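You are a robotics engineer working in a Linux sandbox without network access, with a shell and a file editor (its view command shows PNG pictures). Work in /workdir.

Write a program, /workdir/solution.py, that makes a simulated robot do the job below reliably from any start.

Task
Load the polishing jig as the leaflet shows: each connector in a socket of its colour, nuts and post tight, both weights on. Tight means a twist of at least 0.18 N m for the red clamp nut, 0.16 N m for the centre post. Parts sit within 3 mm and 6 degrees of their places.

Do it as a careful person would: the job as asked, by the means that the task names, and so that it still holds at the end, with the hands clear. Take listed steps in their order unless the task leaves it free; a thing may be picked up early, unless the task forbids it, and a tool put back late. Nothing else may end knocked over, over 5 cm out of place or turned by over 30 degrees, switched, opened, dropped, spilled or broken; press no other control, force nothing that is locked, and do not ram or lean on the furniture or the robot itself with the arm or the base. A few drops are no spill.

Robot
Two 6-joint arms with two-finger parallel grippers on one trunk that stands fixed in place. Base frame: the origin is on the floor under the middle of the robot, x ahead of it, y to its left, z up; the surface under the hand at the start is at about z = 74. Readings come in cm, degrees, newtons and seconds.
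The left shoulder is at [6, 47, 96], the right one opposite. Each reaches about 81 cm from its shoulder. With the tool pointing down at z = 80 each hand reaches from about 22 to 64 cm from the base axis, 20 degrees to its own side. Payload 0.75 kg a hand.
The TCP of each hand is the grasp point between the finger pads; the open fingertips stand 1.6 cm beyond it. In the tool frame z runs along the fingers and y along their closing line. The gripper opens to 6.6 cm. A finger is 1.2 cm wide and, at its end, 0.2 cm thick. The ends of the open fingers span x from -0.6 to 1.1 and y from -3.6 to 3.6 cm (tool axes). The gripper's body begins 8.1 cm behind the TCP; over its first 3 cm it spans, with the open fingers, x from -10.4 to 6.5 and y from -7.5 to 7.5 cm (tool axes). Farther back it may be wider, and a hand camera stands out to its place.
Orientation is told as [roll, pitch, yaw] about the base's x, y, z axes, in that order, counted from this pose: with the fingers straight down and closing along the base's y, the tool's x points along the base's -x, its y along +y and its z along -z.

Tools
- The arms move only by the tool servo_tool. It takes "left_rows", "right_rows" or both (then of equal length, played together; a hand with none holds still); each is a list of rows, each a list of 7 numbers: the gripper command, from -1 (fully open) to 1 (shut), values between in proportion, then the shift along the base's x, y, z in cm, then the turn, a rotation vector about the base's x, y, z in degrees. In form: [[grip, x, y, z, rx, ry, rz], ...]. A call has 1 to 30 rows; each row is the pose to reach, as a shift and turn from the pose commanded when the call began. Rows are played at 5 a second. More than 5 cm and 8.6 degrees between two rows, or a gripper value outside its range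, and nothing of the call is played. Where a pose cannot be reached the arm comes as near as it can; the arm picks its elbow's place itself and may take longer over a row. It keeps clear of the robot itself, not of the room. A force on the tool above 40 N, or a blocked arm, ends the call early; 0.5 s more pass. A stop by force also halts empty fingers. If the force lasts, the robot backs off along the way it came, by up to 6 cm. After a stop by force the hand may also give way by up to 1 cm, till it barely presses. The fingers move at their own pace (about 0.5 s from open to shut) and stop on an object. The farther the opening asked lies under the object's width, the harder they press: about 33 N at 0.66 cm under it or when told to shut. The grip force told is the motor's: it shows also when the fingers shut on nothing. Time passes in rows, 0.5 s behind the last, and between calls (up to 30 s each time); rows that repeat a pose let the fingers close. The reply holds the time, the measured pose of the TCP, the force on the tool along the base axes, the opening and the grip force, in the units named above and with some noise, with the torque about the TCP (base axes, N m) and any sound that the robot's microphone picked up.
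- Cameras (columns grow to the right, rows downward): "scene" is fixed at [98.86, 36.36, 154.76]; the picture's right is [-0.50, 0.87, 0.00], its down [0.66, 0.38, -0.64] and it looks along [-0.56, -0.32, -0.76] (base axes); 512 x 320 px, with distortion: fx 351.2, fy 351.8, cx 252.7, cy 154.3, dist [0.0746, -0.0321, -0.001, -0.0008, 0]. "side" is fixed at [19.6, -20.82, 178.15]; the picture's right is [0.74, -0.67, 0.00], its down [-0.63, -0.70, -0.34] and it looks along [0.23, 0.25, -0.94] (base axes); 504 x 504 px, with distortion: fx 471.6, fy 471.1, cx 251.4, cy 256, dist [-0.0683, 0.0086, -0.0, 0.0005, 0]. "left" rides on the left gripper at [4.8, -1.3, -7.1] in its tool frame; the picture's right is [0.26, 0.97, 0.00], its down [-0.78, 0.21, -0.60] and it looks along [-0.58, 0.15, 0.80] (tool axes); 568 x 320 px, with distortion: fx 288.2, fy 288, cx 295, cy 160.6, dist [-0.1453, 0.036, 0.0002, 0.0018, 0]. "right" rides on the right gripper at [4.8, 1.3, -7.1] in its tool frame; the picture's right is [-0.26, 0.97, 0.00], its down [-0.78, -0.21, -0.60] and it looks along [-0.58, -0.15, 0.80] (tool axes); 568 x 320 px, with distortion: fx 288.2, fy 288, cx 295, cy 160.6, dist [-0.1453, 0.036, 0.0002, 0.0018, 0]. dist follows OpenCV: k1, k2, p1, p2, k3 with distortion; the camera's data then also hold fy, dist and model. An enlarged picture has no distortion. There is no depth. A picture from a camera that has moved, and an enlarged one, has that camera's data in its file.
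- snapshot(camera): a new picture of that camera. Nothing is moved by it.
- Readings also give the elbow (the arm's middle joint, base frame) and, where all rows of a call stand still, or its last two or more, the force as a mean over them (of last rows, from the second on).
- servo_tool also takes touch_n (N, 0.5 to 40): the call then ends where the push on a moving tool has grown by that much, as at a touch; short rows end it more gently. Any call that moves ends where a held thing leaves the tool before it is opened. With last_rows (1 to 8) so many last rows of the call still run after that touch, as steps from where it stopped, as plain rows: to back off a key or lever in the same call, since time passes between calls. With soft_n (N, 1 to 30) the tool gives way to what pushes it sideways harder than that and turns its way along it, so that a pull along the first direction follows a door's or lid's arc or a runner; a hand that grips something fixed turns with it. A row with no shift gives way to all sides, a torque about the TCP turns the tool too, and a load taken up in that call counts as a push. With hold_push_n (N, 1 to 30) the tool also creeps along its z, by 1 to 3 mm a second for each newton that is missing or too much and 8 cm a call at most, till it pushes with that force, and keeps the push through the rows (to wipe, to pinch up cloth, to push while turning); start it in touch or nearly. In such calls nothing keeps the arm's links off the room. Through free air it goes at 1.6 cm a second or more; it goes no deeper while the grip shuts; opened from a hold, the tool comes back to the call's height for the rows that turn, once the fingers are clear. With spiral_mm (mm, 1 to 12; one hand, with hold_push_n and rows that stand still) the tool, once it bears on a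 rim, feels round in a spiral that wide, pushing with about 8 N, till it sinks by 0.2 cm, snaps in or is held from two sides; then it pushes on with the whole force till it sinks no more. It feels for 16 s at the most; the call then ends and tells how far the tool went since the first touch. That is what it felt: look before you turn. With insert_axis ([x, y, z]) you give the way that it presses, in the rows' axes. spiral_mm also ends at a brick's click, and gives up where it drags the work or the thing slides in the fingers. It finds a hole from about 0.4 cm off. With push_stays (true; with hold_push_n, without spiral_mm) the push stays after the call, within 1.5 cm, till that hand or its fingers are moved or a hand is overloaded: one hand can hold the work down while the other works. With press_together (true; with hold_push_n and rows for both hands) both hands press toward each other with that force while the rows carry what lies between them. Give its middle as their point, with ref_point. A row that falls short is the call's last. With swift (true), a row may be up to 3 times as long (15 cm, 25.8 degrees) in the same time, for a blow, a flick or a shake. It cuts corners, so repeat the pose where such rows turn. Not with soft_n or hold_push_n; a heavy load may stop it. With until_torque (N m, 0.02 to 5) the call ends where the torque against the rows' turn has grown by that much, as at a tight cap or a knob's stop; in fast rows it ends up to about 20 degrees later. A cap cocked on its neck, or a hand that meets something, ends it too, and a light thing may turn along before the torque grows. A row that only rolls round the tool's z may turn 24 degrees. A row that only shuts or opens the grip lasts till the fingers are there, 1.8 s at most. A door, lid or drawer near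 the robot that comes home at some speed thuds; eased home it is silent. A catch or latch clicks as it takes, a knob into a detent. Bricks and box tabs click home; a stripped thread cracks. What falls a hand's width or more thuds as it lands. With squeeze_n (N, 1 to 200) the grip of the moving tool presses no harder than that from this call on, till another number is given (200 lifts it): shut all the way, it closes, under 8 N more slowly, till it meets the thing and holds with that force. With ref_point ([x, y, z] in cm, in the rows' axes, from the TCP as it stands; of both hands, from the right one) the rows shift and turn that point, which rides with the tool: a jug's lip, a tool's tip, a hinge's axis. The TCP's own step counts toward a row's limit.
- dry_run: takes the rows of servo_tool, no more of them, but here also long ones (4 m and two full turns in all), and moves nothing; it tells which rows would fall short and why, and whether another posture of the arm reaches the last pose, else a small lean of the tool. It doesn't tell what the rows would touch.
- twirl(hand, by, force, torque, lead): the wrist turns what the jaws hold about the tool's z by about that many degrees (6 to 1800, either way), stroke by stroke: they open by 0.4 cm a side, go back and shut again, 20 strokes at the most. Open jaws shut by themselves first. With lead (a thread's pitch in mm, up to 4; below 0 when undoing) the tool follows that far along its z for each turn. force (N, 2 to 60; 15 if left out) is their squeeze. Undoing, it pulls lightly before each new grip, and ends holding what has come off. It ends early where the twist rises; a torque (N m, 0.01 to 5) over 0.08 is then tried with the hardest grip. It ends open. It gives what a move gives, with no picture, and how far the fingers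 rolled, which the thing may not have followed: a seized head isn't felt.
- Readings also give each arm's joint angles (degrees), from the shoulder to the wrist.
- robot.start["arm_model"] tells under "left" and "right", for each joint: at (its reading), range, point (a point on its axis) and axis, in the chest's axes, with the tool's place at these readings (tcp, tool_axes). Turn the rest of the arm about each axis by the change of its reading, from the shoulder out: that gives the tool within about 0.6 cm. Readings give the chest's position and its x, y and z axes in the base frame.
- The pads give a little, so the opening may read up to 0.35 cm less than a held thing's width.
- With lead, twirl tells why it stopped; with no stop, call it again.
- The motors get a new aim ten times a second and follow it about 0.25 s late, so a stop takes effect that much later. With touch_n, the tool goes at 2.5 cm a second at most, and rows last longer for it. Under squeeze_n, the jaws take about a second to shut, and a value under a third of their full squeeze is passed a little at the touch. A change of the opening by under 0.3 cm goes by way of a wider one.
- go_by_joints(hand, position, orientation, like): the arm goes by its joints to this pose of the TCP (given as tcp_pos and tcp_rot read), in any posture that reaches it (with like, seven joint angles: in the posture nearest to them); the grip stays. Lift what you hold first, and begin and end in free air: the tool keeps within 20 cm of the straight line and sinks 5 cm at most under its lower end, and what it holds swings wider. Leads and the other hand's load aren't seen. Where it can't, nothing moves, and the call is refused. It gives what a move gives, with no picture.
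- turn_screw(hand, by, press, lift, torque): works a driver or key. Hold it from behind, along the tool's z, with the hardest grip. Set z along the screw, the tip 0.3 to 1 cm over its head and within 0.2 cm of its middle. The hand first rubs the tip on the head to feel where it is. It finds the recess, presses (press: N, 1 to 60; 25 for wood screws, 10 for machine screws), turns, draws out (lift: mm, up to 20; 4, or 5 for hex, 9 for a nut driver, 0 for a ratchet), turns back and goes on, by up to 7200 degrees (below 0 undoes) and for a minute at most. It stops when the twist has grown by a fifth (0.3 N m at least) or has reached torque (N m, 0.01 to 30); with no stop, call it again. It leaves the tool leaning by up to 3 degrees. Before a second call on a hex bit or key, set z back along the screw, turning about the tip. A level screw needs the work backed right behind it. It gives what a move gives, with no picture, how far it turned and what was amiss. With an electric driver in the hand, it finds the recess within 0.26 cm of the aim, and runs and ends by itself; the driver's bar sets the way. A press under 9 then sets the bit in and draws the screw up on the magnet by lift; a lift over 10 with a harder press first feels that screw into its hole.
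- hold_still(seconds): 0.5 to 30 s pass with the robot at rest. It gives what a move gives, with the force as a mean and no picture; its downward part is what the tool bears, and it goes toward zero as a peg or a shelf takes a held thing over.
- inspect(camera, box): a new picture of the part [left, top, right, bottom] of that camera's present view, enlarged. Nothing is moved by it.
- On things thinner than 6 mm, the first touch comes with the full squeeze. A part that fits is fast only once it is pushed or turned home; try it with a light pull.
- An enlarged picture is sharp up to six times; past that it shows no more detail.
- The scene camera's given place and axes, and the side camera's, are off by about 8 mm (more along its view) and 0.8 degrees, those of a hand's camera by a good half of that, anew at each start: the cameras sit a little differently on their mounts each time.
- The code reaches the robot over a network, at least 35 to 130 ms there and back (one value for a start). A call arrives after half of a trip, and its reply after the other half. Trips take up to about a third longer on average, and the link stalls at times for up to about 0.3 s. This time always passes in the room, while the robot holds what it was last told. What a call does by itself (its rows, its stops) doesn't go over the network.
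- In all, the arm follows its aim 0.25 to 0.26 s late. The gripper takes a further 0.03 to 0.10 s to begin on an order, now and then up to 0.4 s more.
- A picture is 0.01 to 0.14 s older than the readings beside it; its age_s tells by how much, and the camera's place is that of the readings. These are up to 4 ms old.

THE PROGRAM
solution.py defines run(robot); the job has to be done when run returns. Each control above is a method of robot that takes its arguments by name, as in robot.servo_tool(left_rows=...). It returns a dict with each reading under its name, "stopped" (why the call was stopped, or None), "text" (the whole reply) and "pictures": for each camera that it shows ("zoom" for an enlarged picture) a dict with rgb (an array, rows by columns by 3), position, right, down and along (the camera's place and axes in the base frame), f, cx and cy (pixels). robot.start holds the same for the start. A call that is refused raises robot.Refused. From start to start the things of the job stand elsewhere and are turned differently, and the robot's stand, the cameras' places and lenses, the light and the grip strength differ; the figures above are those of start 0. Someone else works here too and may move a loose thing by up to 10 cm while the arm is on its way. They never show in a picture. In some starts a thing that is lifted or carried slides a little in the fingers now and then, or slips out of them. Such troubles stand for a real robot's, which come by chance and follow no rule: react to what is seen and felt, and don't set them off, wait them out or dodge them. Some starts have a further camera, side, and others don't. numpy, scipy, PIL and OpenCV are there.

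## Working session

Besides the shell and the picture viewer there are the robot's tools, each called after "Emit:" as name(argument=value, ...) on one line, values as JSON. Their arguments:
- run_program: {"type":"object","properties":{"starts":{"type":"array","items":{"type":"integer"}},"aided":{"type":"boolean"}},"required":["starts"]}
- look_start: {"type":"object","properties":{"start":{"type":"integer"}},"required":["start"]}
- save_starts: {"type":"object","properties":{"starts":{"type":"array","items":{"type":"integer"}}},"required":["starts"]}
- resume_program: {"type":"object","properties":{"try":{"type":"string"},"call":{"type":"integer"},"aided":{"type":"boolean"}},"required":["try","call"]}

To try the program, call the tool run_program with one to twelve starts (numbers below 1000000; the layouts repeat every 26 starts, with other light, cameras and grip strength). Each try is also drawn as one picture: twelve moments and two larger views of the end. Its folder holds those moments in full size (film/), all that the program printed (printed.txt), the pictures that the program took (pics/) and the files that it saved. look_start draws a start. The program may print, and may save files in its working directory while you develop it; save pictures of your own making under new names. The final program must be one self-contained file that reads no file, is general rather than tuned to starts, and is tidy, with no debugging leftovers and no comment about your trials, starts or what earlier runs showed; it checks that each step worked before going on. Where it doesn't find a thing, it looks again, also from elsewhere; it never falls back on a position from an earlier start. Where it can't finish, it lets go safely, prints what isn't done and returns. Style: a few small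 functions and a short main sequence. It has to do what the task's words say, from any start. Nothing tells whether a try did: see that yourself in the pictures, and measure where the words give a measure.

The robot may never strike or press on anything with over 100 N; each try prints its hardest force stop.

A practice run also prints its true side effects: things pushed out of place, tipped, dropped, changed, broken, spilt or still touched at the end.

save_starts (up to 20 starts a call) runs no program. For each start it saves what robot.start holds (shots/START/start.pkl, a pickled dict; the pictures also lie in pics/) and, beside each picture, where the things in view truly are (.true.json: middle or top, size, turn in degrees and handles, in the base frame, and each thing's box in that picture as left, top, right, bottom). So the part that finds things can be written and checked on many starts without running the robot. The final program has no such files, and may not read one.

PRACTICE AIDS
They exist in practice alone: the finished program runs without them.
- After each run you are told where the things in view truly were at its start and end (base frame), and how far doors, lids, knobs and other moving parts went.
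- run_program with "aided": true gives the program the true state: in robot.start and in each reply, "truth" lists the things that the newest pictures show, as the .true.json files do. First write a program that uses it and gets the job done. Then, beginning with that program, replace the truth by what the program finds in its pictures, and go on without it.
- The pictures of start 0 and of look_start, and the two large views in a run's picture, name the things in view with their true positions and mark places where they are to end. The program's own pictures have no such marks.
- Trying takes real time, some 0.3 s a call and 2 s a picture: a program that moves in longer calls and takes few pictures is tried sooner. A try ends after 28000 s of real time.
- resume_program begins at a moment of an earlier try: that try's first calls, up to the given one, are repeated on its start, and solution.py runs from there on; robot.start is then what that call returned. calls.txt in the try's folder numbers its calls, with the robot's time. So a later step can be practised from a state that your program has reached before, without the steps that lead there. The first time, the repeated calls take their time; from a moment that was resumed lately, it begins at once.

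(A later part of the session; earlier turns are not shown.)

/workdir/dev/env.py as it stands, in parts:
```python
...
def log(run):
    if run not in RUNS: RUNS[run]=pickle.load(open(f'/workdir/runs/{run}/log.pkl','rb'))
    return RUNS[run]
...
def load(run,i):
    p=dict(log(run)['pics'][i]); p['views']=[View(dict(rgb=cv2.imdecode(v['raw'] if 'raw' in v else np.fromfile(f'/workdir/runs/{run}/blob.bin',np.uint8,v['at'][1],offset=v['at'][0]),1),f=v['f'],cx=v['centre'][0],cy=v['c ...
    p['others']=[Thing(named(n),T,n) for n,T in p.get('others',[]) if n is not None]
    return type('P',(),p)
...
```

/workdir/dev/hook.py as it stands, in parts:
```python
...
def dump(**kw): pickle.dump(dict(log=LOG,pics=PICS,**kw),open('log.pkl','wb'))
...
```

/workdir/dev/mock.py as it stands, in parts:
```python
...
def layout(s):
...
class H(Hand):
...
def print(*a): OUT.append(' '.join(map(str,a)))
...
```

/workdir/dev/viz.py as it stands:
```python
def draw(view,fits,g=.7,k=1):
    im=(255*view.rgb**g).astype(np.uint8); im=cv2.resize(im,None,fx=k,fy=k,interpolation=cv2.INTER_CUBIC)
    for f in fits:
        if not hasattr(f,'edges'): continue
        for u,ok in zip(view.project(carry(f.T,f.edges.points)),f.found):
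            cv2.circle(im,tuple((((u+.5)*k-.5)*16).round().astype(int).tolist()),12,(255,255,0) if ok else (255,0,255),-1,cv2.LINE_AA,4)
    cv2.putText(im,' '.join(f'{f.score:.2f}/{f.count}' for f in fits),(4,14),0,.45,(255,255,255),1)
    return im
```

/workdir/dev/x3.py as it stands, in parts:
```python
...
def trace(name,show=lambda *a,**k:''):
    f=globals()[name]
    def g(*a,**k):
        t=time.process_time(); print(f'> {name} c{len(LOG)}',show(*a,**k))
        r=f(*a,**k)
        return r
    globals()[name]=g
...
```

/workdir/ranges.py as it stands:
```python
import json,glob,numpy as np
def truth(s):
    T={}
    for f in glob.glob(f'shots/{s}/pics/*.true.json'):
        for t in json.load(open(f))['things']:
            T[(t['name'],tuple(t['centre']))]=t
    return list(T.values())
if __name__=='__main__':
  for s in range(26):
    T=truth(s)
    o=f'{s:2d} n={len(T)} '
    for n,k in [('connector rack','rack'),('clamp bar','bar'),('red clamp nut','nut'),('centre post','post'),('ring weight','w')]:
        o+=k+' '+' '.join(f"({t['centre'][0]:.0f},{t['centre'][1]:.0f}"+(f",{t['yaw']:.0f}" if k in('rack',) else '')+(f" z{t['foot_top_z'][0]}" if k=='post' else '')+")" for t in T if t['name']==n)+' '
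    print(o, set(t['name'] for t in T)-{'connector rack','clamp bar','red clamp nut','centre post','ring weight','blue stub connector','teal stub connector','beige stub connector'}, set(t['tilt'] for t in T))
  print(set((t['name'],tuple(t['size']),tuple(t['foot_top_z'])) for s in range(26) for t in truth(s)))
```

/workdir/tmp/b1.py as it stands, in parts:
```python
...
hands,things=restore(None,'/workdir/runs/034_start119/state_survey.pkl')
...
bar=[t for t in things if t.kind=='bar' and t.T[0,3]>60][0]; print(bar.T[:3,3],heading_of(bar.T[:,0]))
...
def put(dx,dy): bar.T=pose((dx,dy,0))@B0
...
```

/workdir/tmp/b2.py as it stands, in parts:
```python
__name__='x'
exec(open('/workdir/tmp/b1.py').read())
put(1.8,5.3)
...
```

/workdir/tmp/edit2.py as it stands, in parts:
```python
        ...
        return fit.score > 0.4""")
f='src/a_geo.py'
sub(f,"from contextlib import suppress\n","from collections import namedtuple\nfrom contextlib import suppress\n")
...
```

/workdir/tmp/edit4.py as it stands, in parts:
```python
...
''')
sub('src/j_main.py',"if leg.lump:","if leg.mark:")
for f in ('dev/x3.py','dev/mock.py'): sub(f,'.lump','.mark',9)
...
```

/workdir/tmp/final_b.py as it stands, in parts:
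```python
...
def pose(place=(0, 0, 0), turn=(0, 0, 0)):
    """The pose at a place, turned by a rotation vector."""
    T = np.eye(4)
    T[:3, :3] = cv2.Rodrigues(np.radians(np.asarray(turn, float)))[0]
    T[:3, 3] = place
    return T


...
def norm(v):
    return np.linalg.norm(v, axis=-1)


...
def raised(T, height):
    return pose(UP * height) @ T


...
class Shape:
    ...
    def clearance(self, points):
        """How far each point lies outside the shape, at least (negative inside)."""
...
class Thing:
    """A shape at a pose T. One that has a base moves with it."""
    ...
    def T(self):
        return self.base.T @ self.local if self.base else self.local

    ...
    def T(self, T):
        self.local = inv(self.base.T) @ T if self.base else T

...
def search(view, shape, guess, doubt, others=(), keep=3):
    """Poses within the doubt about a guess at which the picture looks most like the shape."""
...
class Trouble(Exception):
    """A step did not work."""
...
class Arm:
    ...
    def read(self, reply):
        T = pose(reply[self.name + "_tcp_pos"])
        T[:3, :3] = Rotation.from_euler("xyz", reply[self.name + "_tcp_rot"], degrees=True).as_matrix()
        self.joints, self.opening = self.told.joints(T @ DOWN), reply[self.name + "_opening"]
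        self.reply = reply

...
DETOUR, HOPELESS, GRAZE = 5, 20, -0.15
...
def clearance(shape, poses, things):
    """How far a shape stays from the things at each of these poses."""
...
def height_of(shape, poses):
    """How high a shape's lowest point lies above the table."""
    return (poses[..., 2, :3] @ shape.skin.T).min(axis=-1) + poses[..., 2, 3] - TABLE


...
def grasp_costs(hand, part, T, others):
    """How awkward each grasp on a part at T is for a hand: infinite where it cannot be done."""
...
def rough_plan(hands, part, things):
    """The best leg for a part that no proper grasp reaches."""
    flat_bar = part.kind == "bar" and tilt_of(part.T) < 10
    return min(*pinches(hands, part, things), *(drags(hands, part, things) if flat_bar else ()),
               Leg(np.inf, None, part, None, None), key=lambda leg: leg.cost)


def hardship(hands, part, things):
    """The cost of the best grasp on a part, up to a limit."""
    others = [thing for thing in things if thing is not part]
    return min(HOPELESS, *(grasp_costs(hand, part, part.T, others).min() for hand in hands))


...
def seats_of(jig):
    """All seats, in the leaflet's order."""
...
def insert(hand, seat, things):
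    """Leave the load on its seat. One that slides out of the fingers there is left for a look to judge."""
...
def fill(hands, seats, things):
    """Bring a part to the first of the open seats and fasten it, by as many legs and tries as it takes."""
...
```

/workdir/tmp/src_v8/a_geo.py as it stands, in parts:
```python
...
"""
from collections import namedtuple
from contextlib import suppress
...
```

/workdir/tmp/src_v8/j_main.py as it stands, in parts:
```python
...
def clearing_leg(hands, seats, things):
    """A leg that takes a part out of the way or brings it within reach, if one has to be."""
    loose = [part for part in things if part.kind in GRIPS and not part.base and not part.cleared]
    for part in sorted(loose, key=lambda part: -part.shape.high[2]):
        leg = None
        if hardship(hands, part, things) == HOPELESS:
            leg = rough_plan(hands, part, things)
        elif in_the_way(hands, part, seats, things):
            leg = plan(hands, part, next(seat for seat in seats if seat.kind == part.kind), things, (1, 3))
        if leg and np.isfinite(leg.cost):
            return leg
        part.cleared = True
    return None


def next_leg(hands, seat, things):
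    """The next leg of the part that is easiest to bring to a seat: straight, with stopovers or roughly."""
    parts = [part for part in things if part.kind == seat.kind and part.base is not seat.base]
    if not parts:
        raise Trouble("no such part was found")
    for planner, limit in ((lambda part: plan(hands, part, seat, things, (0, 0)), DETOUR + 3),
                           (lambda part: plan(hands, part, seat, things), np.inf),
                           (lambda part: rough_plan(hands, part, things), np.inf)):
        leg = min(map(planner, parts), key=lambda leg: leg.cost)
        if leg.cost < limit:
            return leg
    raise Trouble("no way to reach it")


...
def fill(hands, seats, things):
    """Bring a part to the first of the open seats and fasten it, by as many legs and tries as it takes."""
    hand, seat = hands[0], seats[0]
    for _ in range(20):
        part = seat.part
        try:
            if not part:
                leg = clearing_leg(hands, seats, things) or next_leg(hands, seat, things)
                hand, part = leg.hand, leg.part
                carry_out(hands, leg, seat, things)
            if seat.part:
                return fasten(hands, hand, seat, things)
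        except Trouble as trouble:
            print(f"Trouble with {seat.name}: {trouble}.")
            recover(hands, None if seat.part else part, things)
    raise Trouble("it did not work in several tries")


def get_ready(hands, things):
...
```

```bash
cd /workdir && python3 - <<'E'
import pickle,numpy as np
s=pickle.load(open('shots/0/start.pkl','rb'))
for j in s['arm_model']['right']['joints'] if 'joints' in s['arm_model']['right'] else s['arm_model']['right'].items(): print(j)
E
grep -l "not where it was" runs/0*/trace.txt runs/0*/printed.txt 2>/dev/null | sed 's/\/[a-z]*.txt//' | sort -u | tr '\n' ' '; cat dev/mock.py | head -60; ls shots
```

```text
('at', [60.64, 18.32, 0.0, 63.6, 0.0, 98.86, 60.58])
('range', [[-175.0, 175.0], [-104.0, 70.0], [0.0, 0.0], [2.0, 178.0], [-175.0, 175.0], [-105.0, 126.0], [-175.0, 175.0]])
('point', [[6.0, -47.0, -4.81], [6.0, -47.0, 0.0], [6.0, -47.0, 0.0], [13.4, -33.85, 26.61], [23.1, -16.6, 29.42], [27.96, -7.97, 30.82], [27.89, -8.09, 20.35]])
('axis', [[0.0, 0.0, 1.0], [-0.8716, 0.4903, 0.0], [0.0, 0.0, 0.0], [-0.8716, 0.4903, 0.0], [0.4854, 0.8629, 0.1406], [-0.8716, 0.4903, 0.0], [-0.0067, -0.0118, -0.9999]])
('slides', [False, False, False, False, False, False, False])
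('tcp', [27.83, -8.2, 10.85])
('tool_axes', [[-1.0, -0.0003, 0.0059], [-0.0004, 0.9999, -0.0118], [-0.0059, -0.0118, -0.9999]])
runs/026_start0 runs/028_start0 runs/028_start11 runs/028_start17 runs/028_start2 runs/028_start23 runs/028_start25 runs/028_start7 runs/029_start10 runs/029_start12 runs/029_start13 runs/029_start6 runs/029_start8 runs/030_start20 runs/030_start24 runs/030_start49 runs/031_start21 runs/032_start106 runs/033_start113 runs/033_start114 runs/033_start120 runs/034_start103 runs/035_start140 runs/035_start143 runs/035_start145 exec(open('/workdir/dev/env.py').read())
from ranges import truth as _truth
JIGS=[(51,2),(51,2),(51,7),(56,2),(51,-8),(51,2),(51,-3),(51,-8),(51,2),(51,-8),(51,2),(51,-8),(56,7),(56,-3),(51,2),(56,-8),(51,-8),(56,-3),(51,-3),(51,2),(51,2),(51,-8),(51,-3),(56,2),(56,-3),(51,2)]
KIND={'clamp bar':'bar','red clamp nut':'nut','centre post':'post','ring weight':'weight','blue stub connector':'blue','teal stub connector':'teal','beige stub connector':'beige'}
LEAF={0: (69.2, 6.4, 1.9), 1: (68.5, 1.6, -1.8), 2: (67.3, 3.0, -1.1), 3: (71.3, -5.8, 8.8), 4: (65.7, 1.6, -1.4), 5: (67.1, 5.0, -0.5), 6: (70.6, -2.8, 0.1), 7: (71.2, 1.6, 0.6), 8: (69.6, 1.7, 4.2), 9: (69.7, -7.4, -3.0), 10: (69.5, 7.6, -2.3), 11: (69.5, -5.2, -0.7), 12: (74.5, 4.4, 2.1), 13: (73.8, -15.9, 2.3), 14: (70.8, -0.7, 2.0), 15: (74.3, -7.8, 0.0), 16: (67.0, -2.7, 1.0), 17: (74.6, -4.5, 2.0), 18: (69.5, -2.6, -0.1), 19: (70.1, 1.2, -2.2), 20: (68.8, 3.8, 0.2), 21: (67.3, -14.2, -8.8), 22: (68.1, 2.4, -1.1), 23: (72.2, 6.6, 1.1), 24: (75.5, -4.5, 1.4), 25: (69.8, 3.1, 1.4)}
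def layout(s):
    jx,jy=JIGS[s]; jig=Thing(SHAPES['jig'],pose((jx,jy,PLATE_TOP)),'jig'); mk=lambda k,x,y,a=0:Thing(SHAPES[k],pose((x,y,TABLE))@spin(2,a),k)
    th=[STAND,jig,mk('leaflet',*LEAF[s]),mk('nut rest',jx-6.5,jy-23.5,90),mk('post rest',jx+1.5,jy-16.5)]; seen=[]
    for t in _truth(s):
        if t['name'] in KIND and all(norm(np.array(t['centre'])-c)>.5 for c in seen):
            seen.append(np.array(t['centre'])); k=KIND[t['name']]; sh=SHAPES[k]
            th.append(Thing(sh,pose(t['centre'])@spin(2,t['yaw'])@spin(1,t['tilt'])@pose(-(sh.low+sh.high)/2),k))
    C=[t for t in th if t.kind in PLASTIC]; rack=mk('rack',*np.mean([c.T[:2,3] for c in C],0),heading_of(C[0].T[:,0])); th.append(rack)
    for c in C: c.rest_on(rack)
    return th,jig
OUT=[]
class H(Hand):
    def __init__(s,side):
        s.onlooker=Thing(None,pose((99,36,155))); s.side=side; s.name='LR'[side>0]; s.true=s.told=Linkage(side); s.palm=palm_shape(side); s.joints=s.true.joints(parking(s)); s.opening=OPEN; s.held=None; s.hold=np.eye(4); s.width=0; s.shut=False
        s.mount=pose((4.8,1.3*side,-7.1)); s.mount[:3,:3]=Rotation.from_matrix(np.c_[(-.26*side,.97,0),(-.78,-.21*side,-.6),(-.58,-.15*side,.8)]).as_matrix()
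        s.camera=Camera.__new__(Camera); s.camera.lens=np.array([[288.,0,295],[0,288,160],[0,0,1]]); s.camera.dist=np.zeros(5); s.camera.size=np.array([568,320]); s.target=None
    def follow(s,path):
        path=np.array(path); r=np.minimum(path-RANGES[:,0],RANGES[:,1]-path).min()
        fn=sys._getframe(2).f_code.co_name
        if r<-.5: OUT.append(f'[limit{r:.0f} {fn}]')
        others=[t for t in TH if t is not s.held and t is not s.target]; tools=s.true.tool(path)
        for nm,sh in (('f',jaws(round(s.opening,2))),('p',s.palm)):
            c=clearance(sh,tools,others).min()
            if c<0: OUT.append(f'[{nm}{c:.1f} {fn} {min(others,key=lambda t:clearance(sh,tools,[t]).min()).kind}]')
        s.joints=path[-1]
    def swing(s,j): s.joints=j
    def spot(s,thing,*a): return True
    def sight(s,thing,*a): return thing
    def feel(s,*a): s.held.T=s.tool@s.hold
    def holds(s): return True
    def unsure(s,T): return SLID
    def tap(s,d): pass
def set_jaws(h,o): h.opening=o if o else min(h.width,5.6)
def settle(h,goal,*a): h.follow([h.true.joints(goal)])
def sight_jig(*a): return True
def gauge(h,seat,th): seat.part.T=seat.T; return 0
def slides_home(h,seat,th): settle(h,seat.T@inv(h.hold)); return True
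def miss_of(h,seat,th): h.feel(); return 0,0
def orbit(hand,part,start,angle,pace=6):
    c=pose(part.T[:3,3]); hand.follow(hand.true.joints(c@spin(2,np.linspace(0,angle,8))@inv(c)@start)); return .4 if abs(angle)<16 and pace==6 and 0 else 0
def screw(hand,seat,slant,first,last,things):
    part=seat.part; hand.target=part; grasp=lambda azimuth: pose(part.T[:3,3])@spin(2,azimuth)@GRIPS[part.kind].poses[0,slant]
    OUT.append(f'~{hand.name}{first-last}'); set_jaws(hand,gape(GRIPS[part.kind].widths[0])); approach(hand,lambda:grasp(first)@BACK,seat.base,things); glide(hand,grasp(first)); orbit(hand,part,grasp(first),last-first); orbit(hand,part,grasp(last),first-last); glide(hand,hand.tool@BACK)
_pick,_sd,_leg,_cl=pick,set_down,next_leg,clearing_leg
def clearing_leg(hands,seats,things):
    r=_cl(hands,seats,things)
    if r: OUT.append('!'); return next_leg(hands,seats[0],things,r)
def next_leg(hands,seat,things,r=None):
    r=r or _leg(hands,seat,things); h,g,E,p=r.hand,r.grip,r.end,r.part; o=[t for t in things if t is not p]
    if r.mark: global LAST; LAST=r; OUT.append(f'HAUL {r.mark.kind} {gap(r.end,r.mark.T)[:2]} {p.kind} {h.name} az{AZIMUTHS[g[0]]} sl{SLANTS[g[1]]} {r.cost:.1f} {(r.mark.T-p.T)[:2,3]}'); h.target=p; return r
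    OUT.append(f"{p.kind[:2]}:{h.name}{SLANTS[g[1]]}{'s'*(abs(GRIPS[p.kind].skews[g[0]])//15)}/{grasp_costs(h,p,p.T,o)[g]:.0f}+{grasp_costs(h,p,E,o)[GRIPS[p.kind].square[g[0]],g[1]]:.0f}"+('>' if E[2,3]<PLATE_TOP-.1 or norm(gap(E,seat.T)[:3])>.1 else '')); h.target=p; h.width=GRIPS[p.kind].widths[g[0]]; return r
def set_down(h,E,th):
    p=h.held; _sd(h,E,th); p.T=resting(p,carry(E,GRIPS[p.kind].point),heading_of(E[:,2]),GRIPS[p.kind].lying) if tilt_of(E)>95 else E
def recover(hands,part,things):
    if sys._getframe(1).f_code.co_name!='carry_out': raise Trouble('x')
0
1
10
11
12
13
14
15
16
17
18
19
2
20
21
22
23
24
25
3
4
5
6
7
8
9
```

```bash
cd /workdir && cat > tmp/h1.py <<'E'
exec(open('/workdir/dev/env.py').read())
import re
for d in sorted(glob.glob('/workdir/runs/0[23][0-9]_*')):
    run=d.split('/')[-1]
    if not os.path.exists(d+'/trace.txt') or not os.path.exists(d+'/log.pkl'): continue
    L=open(d+'/trace.txt').read().split('\n')
    for k,l in enumerate(L):
        if 'not where it was' in l:
            pk=[x for x in L[:k] if x.startswith(('> pick','> haul'))]
            th=[x for x in L[k:] if x.startswith('THINGS')]
            if not pk or not th: continue
            kind=pk[-1].split()[4]; p=np.array(re.search(r'\[(.*?)\]',pk[-1]).group(1).split(),float)
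            c=re.findall(r'([a-z]+)\[(.*?)\]',th[0]); last=np.array(c[-1][1].split(','),float)
            sh=lambda p:min(np.hypot(p[0]-6,p[1]-47),np.hypot(p[0]-6,p[1]+47))
            print(run,len(pk),kind,p,'->',c[-1][0],last,f'moved {norm((last-p)[:2]):.1f} shoulder {sh(p):.0f}->{sh(last):.0f}',l[-40:])
E
python3 tmp/h1.py
```

```text
028_start0 15 weight [ 60.39 -21.65  73.94] -> weight [ 60.4 -21.7  73.9] moved 0.1 shoulder 60->60 er weight: the part is not where it was.
028_start11 2 nut [60.83 -1.5  73.98] -> nut [61.1 -7.3 75.3] moved 5.8 shoulder 71->68 connector: the part is not where it was.
028_start17 10 bar [48.99 33.38 74.  ] -> bar [50.9 28.1 74. ] moved 5.6 shoulder 45->49 onnectors: the part is not where it was.
028_start2 13 nut [ 29.16 -11.    76.25] -> nut [ 28.9 -10.8  74.8] moved 0.3 shoulder 43->43 onnectors: the part is not where it was.
028_start23 14 nut [36.71  4.25 76.12] -> nut [36.7  4.1 74.8] moved 0.2 shoulder 53->53 onnectors: the part is not where it was.
028_start25 15 weight [ 70.52 -29.57  74.  ] -> weight [ 70.5 -29.6  73.9] moved 0.0 shoulder 67->67 er weight: the part is not where it was.
028_start25 16 weight [ 70.47 -29.56  73.95] -> weight [ 70.4 -29.6  74. ] moved 0.1 shoulder 67->67 er weight: the part is not where it was.
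028_start7 13 post [ 57.92 -34.47  74.  ] -> post [ 58.  -34.5  74. ] moved 0.1 shoulder 53->53 ntre post: the part is not where it was.
028_start7 15 weight [ 54.73 -23.8   73.94] -> weight [ 54.7 -23.8  73.9] moved 0.0 shoulder 54->54 er weight: the part is not where it was.
028_start7 16 weight [ 54.74 -23.76  73.94] -> weight [ 54.7 -23.8  73.9] moved 0.1 shoulder 54->54 er weight: the part is not where it was.
028_start7 17 weight [ 54.72 -23.76  73.94] -> weight [ 54.7 -23.8  73.9] moved 0.0 shoulder 54->54 er weight: the part is not where it was.
028_start7 18 weight [ 54.71 -23.77  73.94] -> weight [ 54.7 -23.8  73.9] moved 0.0 shoulder 54->54 er weight: the part is not where it was.
028_start7 19 weight [ 54.74 -23.76  73.94] -> weight [ 54.7 -23.8  73.9] moved 0.1 shoulder 54->54 er weight: the part is not where it was.
029_start10 12 nut [ 50.06 -25.52  73.98] -> nut [ 49.8 -31.5  74.8] moved 6.0 shoulder 49->46 onnectors: the part is not where it was.
029_start12 13 nut [41.71 10.6  73.98] -> nut [45.2 13.4 74.9] moved 4.5 shoulder 51->52 onnectors: the part is not where it was.
029_start13 10 bar [35.32 18.26 74.  ] -> bar [29.  19.6 74. ] moved 6.5 shoulder 41->36 onnectors: the part is not where it was.
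029_start6 8 bar [ 54.2  -27.72  74.  ] -> bar [ 51.9 -35.1  74. ] moved 7.7 shoulder 52->47 onnectors: the part is not where it was.
029_start8 8 bar [37.71 39.86 74.02] -> bar [32.2 36.4 74. ] moved 6.5 shoulder 33->28 onnectors: the part is not where it was.
030_start20 5 teal [55.37 25.06 74.72] -> teal [55.7 24.9 74.7] moved 0.4 shoulder 54->54 connector: the part is not where it was.
030_start20 6 teal [55.69 24.86 74.67] -> teal [55.7 24.9 74.7] moved 0.0 shoulder 54->54 connector: the part is not where it was.
030_start20 7 teal [55.7  24.86 74.68] -> teal [55.7 24.9 74.7] moved 0.0 shoulder 54->54 connector: the part is not where it was.
030_start20 8 teal [55.7  24.87 74.68] -> teal [55.7 24.9 74.7] moved 0.0 shoulder 54->54 connector: the part is not where it was.
030_start20 9 teal [55.73 24.88 74.67] -> teal [55.7 24.9 74.7] moved 0.0 shoulder 54->54 connector: the part is not where it was.
030_start20 10 teal [55.69 24.86 74.71] -> teal [55.7 24.9 74.7] moved 0.0 shoulder 54->54 connector: the part is not where it was.
030_start24 16 nut [33.82  5.85 75.87] -> nut [33.7  5.6 74.8] moved 0.3 shoulder 50->50 onnectors: the part is not where it was.
030_start49 15 nut [36.38  4.24 76.12] -> nut [36.6  4.2 74.8] moved 0.2 shoulder 52->53 onnectors: the part is not where it was.
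031_start21 7 bar [41.1  19.16 74.  ] -> bar [35.9 24.2 74. ] moved 7.2 shoulder 45->38 onnectors: the part is not where it was.
033_start113 10 nut [ 61.46 -47.43  73.98] -> nut [ 64.2 -40.   76.9] moved 7.9 shoulder 55->59 onnectors: the part is not where it was.
033_start114 7 beige [46.92  4.82 77.35] -> beige [33.2 17.7 74.4] moved 18.8 shoulder 59->40 connector: the part is not where it was.
033_start120 19 weight [ 27.69 -24.94  74.03] -> weight [ 22.7 -27.9  73.9] moved 5.8 shoulder 31->25 er weight: the part is not where it was.
033_start120 21 weight [ 22.67 -27.93  73.94] -> weight [ 22.6 -27.9  73.9] moved 0.1 shoulder 25->25 er weight: the part is not where it was.
034_start103 11 nut [28.91 -1.3  73.95] -> nut [30.   9.2 76.9] moved 10.6 shoulder 51->45 onnectors: the part is not where it was.
```

```bash
cd /workdir && cat > tmp/h2.py <<'E'
exec(open('/workdir/dev/mock.py').read().split('def set_jaws')[0])
rng=np.random.default_rng(int(sys.argv[1])); t0=time.time(); out=[]
hands=[H(-1),H(1)]
sh=lambda p:min(np.hypot(p[0]-6,p[1]-47),np.hypot(p[0]-6,p[1]+47))
while time.time()-t0<400:
    s=rng.integers(26); th,jig=layout(s); TH=th
    parts=[t for t in th if t.kind in ('bar','nut','post','weight')]; p=parts[rng.integers(len(parts))]; T0=p.T; others=[t for t in th if t is not p]
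    for _ in range(50):
        a,d=rng.uniform(0,2*np.pi),rng.uniform(5,9); p.T=pose((d*np.cos(a),d*np.sin(a),0))@T0; p.T=raised(p.T,-height_of(p.shape,p.T))
        if sh(p.T[:3,3])<78 and clearance(p.shape,raised(p.T,.1)[None],others).min()>1: break
    else: continue
    h=hardship(hands,p,th); r=rough_plan(hands,p,th).cost if h==HOPELESS else 0
    if h==HOPELESS: r=min(r,min(grasp_costs(k,p,p.T,others).min() for k in hands))
    out.append((s,p.kind,p.T,h,r,sh(p.T[:3,3]),sh(T0[:3,3])))
pickle.dump(out,open(f'/workdir/tmp/h2_{sys.argv[1]}.pkl','wb'))
E
cd dev && (OMP_NUM_THREADS=1 python3 ../tmp/h2.py 0 & OMP_NUM_THREADS=1 python3 ../tmp/h2.py 1; wait); cd ..; python3 - <<'E'
import pickle,numpy as np
O=sum((pickle.load(open(f'/workdir/tmp/h2_{k}.pkl','rb')) for k in (0,1)),[])
print(len(O))
for k in ('bar','nut','post','weight'):
    o=[x for x in O if x[1]==k]; bad=[x for x in o if not np.isfinite(x[4])]
    print(k,len(o),'hopeless',sum(x[3]==20 for x in o),'no way',len(bad),np.histogram([x[5] for x in bad],[0,60,66,68,70,72,74,76,78])[0],'all',np.histogram([x[5] for x in o],[0,60,66,68,70,72,74,76,78])[0])
print('original',np.percentile([x[6] for x in O],[50,90,99,100]))
E
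```

```text
numpy/_core/fromnumeric.py:3860: RuntimeWarning: Mean of empty slice.
  return _methods._mean(a, axis=axis, dtype=dtype,
numpy/_core/_methods.py:144: RuntimeWarning: invalid value encountered in scalar divide
  ret = ret.dtype.type(ret / rcount)
Traceback (most recent call last):
  File "/workdir/dev/../tmp/h2.py", line 6, in <module>
    s=rng.integers(26); th,jig=layout(s); TH=th
                               ~~~~~~^^^
  File "<string>", line 13, in layout
TypeError: Value after * must be an iterable, not numpy.float64
numpy/_core/fromnumeric.py:3860: RuntimeWarning: Mean of empty slice.
  return _methods._mean(a, axis=axis, dtype=dtype,
numpy/_core/_methods.py:144: RuntimeWarning: invalid value encountered in scalar divide
  ret = ret.dtype.type(ret / rcount)
Traceback (most recent call last):
  File "/workdir/dev/../tmp/h2.py", line 6, in <module>
    s=rng.integers(26); th,jig=layout(s); TH=th
                               ~~~~~~^^^
  File "<string>", line 13, in layout
TypeError: Value after * must be an iterable, not numpy.float64
Traceback (most recent call last):
  File "<stdin>", line 2, in <module>
  File "<stdin>", line 2, in <genexpr>
FileNotFoundError: [Errno 2] No such file or directory: '/workdir/tmp/h2_0.pkl'
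```

```bash
cd /workdir && cat dev/ranges.py | head -12; (OMP_NUM_THREADS=1 python3 tmp/h2.py 0 & OMP_NUM_THREADS=1 python3 tmp/h2.py 1; wait) 2>&1 | tail -5; cat > tmp/h3.py <<'E'
import pickle,numpy as np
O=sum((pickle.load(open(f'/workdir/tmp/h2_{k}.pkl','rb')) for k in (0,1)),[])
print(len(O))
for k in ('bar','nut','post','weight'):
    o=[x for x in O if x[1]==k]; bad=[x for x in o if not np.isfinite(x[4])]
    print(k,len(o),'hopeless',sum(x[3]==20 for x in o),'no way',len(bad),np.histogram([x[5] for x in bad],[0,60,66,68,70,72,74,76,78])[0],'all',np.histogram([x[5] for x in o],[0,60,66,68,70,72,74,76,78])[0])
print('original',np.percentile([x[6] for x in O],[50,90,99,100]))
E
python3 tmp/h3.py
```

```text
1957
bar 651 hopeless 29 no way 21 [0 0 0 0 0 5 9 7] all [436 108  27  17  29  17  10   7]
nut 650 hopeless 45 no way 41 [ 0  0  0  0  0  7 28  6] all [453  72  31  23  23  14  28   6]
post 213 hopeless 1 no way 1 [0 0 0 0 0 0 1 0] all [129  30  12  18  13   6   5   0]
weight 443 hopeless 18 no way 16 [0 0 0 0 1 6 7 2] all [286  74  25  30  11   8   7   2]
original [54.36469443 68.5288841  72.01805329 72.23475618]cat: dev/ranges.py: No such file or directory
```

```bash
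cd /workdir && cat > tmp/e2.py <<'E'
import sys; sys.path.insert(0,'dev'); from ed import *
sub('src/j_main.py','''    """The next leg of the part that is easiest to bring to a seat: straight, with stopovers or roughly."""''',
'''    """The next leg of the part that is easiest to bring to a seat: straight, with stopovers or roughly.

    Parts that cannot be reached are forgotten, so that they are looked for anew.
    """''')
sub('src/j_main.py','''            return leg
    raise Trouble("no way to reach it")''','''            return leg
    things[:] = [thing for thing in things if thing not in parts]
    raise Trouble("no way to reach it")''')
sub('src/j_main.py','''    hand, seat = hands[0], seats[0]
''','''    hand, seat, troubles = hands[0], seats[0], Counter()
''')
sub('src/j_main.py','''        except Trouble as trouble:
            print(f"Trouble with {seat.name}: {trouble}.")
''','''        except Trouble as trouble:
            troubles[str(trouble)] += 1
            if troubles[str(trouble)] > 5:
                raise
            print(f"Trouble with {seat.name}: {trouble}.")
''')
sub('src/a_geo.py','from collections import namedtuple','from collections import Counter, namedtuple')
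E
python3 tmp/e2.py && sed -i 's/^MOST=6/MOST=12/' dev/x3.py && ./mk.sh dev/x2.py dev/x3.py
```

```text
(no output)
```

Emit:
run_program(starts=[145], aided=true)

```text
start 145: the program ran to its end; ended at 2355 s after 1489 calls; force stops 0; side effects: none; picture: runs/036_start145/film.png
truly, at the start (base frame, cm): blue stub connector middle [52.2, 19.8, 76.9], turned -122.0 degrees; blue stub connector middle [53.7, 14.7, 76.9], turned -122.0 degrees; clamp bar middle [44.2, 2.4, 74.4], turned -92.0 degrees; beige stub connector middle [50.3, 16.8, 76.9], turned -122.0 degrees; beige stub connector middle [57.5, 20.8, 76.9], turned -122.0 degrees; clamp bar middle [43.1, -8.1, 74.4], turned -128.0 degrees; teal stub connector middle [54.1, 22.9, 76.9], turned -122.0 degrees; teal stub connector middle [55.6, 17.7, 76.9], turned -122.0 degrees; clamp bar middle [66.8, -8.4, 74.4], turned -71.0 degrees; ring weight middle [66.6, -19.5, 74.7], turned -112.0 degrees; ring weight middle [50.5, -47.7, 74.7], turned -102.0 degrees; red clamp nut middle [62.4, 5.3, 75.4], turned 62.0 degrees; red clamp nut middle [36.0, -17.2, 75.4], turned 97.0 degrees; red clamp nut middle [75.1, -50.0, 75.4], turned 176.0 degrees; centre post middle [60.0, -35.6, 79.8], turned 144.0 degrees; connector rack middle [53.9, 18.8, 74.7], turned -122.0 degrees
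truly, at the end (base frame, cm): blue stub connector middle [59.8, -9.9, 78.5], turned -91.0 degrees; blue stub connector middle [59.9, -6.2, 78.5], turned 89.0 degrees; clamp bar middle [54.1, -4.7, 79.1], turned -150.0 degrees; beige stub connector middle [55.8, -3.8, 78.5], turned -150.0 degrees; beige stub connector middle [52.5, -5.6, 78.5], turned -151.0 degrees; clamp bar middle [59.8, -8.1, 79.1], turned -89.0 degrees; teal stub connector middle [52.4, -10.3, 78.5], turned 150.0 degrees; teal stub connector middle [55.7, -12.2, 78.5], turned 149.0 degrees; clamp bar middle [54.1, -11.2, 79.1], turned -30.0 degrees; ring weight middle [56.0, -7.9, 86.1], turned -97.0 degrees; ring weight middle [56.1, -8.0, 84.7], turned -133.0 degrees; red clamp nut middle [54.0, -11.3, 80.9], turned -95.0 degrees; red clamp nut middle [59.8, -8.1, 80.9], turned 11.0 degrees; red clamp nut middle [54.2, -4.7, 80.9], turned -145.0 degrees; centre post middle [56.0, -8.0, 82.0], turned 137.0 degrees; connector rack middle [53.9, 18.8, 74.7], turned -121.0 degrees
c1485 The jig is loaded.
c1489 cpu 123 pics 395
```

```bash
cd /workdir && cat src/*.py > solution.py && cp solution.py tmp/final_c.py && awk 'length>120' solution.py | wc -l && cat > tmp/b3.py <<'E'
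__name__='x'
exec(open('/workdir/tmp/b1.py').read())
put(1.8,5.3); bar.cleared=True
things[:]=[t for t in things if t.kind!='bar' or t is bar]
for t in things: t.cleared=True
seats=seats_of(jig)[8:]
def clear_off(h,t): pass
def take_stock(h,th,wanted):
    n=sum(t.kind=='bar' for t in th); print('  look again; bars known',n)
    if not n: th.append(Thing(bar.shape,bar.T,'bar'))
try: fill(hands,seats,things)
except Trouble as e: print('raised:',e)
E
python3 tmp/b3.py; diff tmp/final_b.py solution.py
```

```text
0
[56.51 -7.69 76.2 ]
[67.32 -8.04 74.  ] 109.32206424680608
Trouble with the bar on the teal connectors: no way to reach it.
  look again; bars known 0
Trouble with the bar on the teal connectors: no way to reach it.
  look again; bars known 0
Trouble with the bar on the teal connectors: no way to reach it.
  look again; bars known 0
Trouble with the bar on the teal connectors: no way to reach it.
  look again; bars known 0
Trouble with the bar on the teal connectors: no way to reach it.
  look again; bars known 0
raised: no way to reach it
5c5
< from collections import namedtuple
---
> from collections import Counter, namedtuple
1817c1817,1820
<     """The next leg of the part that is easiest to bring to a seat: straight, with stopovers or roughly."""
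---
>     """The next leg of the part that is easiest to bring to a seat: straight, with stopovers or roughly.
> 
>     Parts that cannot be reached are forgotten, so that they are looked for anew.
>     """
1826a1830
>     things[:] = [thing for thing in things if thing not in parts]
1876c1880
<     hand, seat = hands[0], seats[0]
---
>     hand, seat, troubles = hands[0], seats[0], Counter()
1886a1891,1893
>             troubles[str(trouble)] += 1
>             if troubles[str(trouble)] > 5:
>                 raise
```

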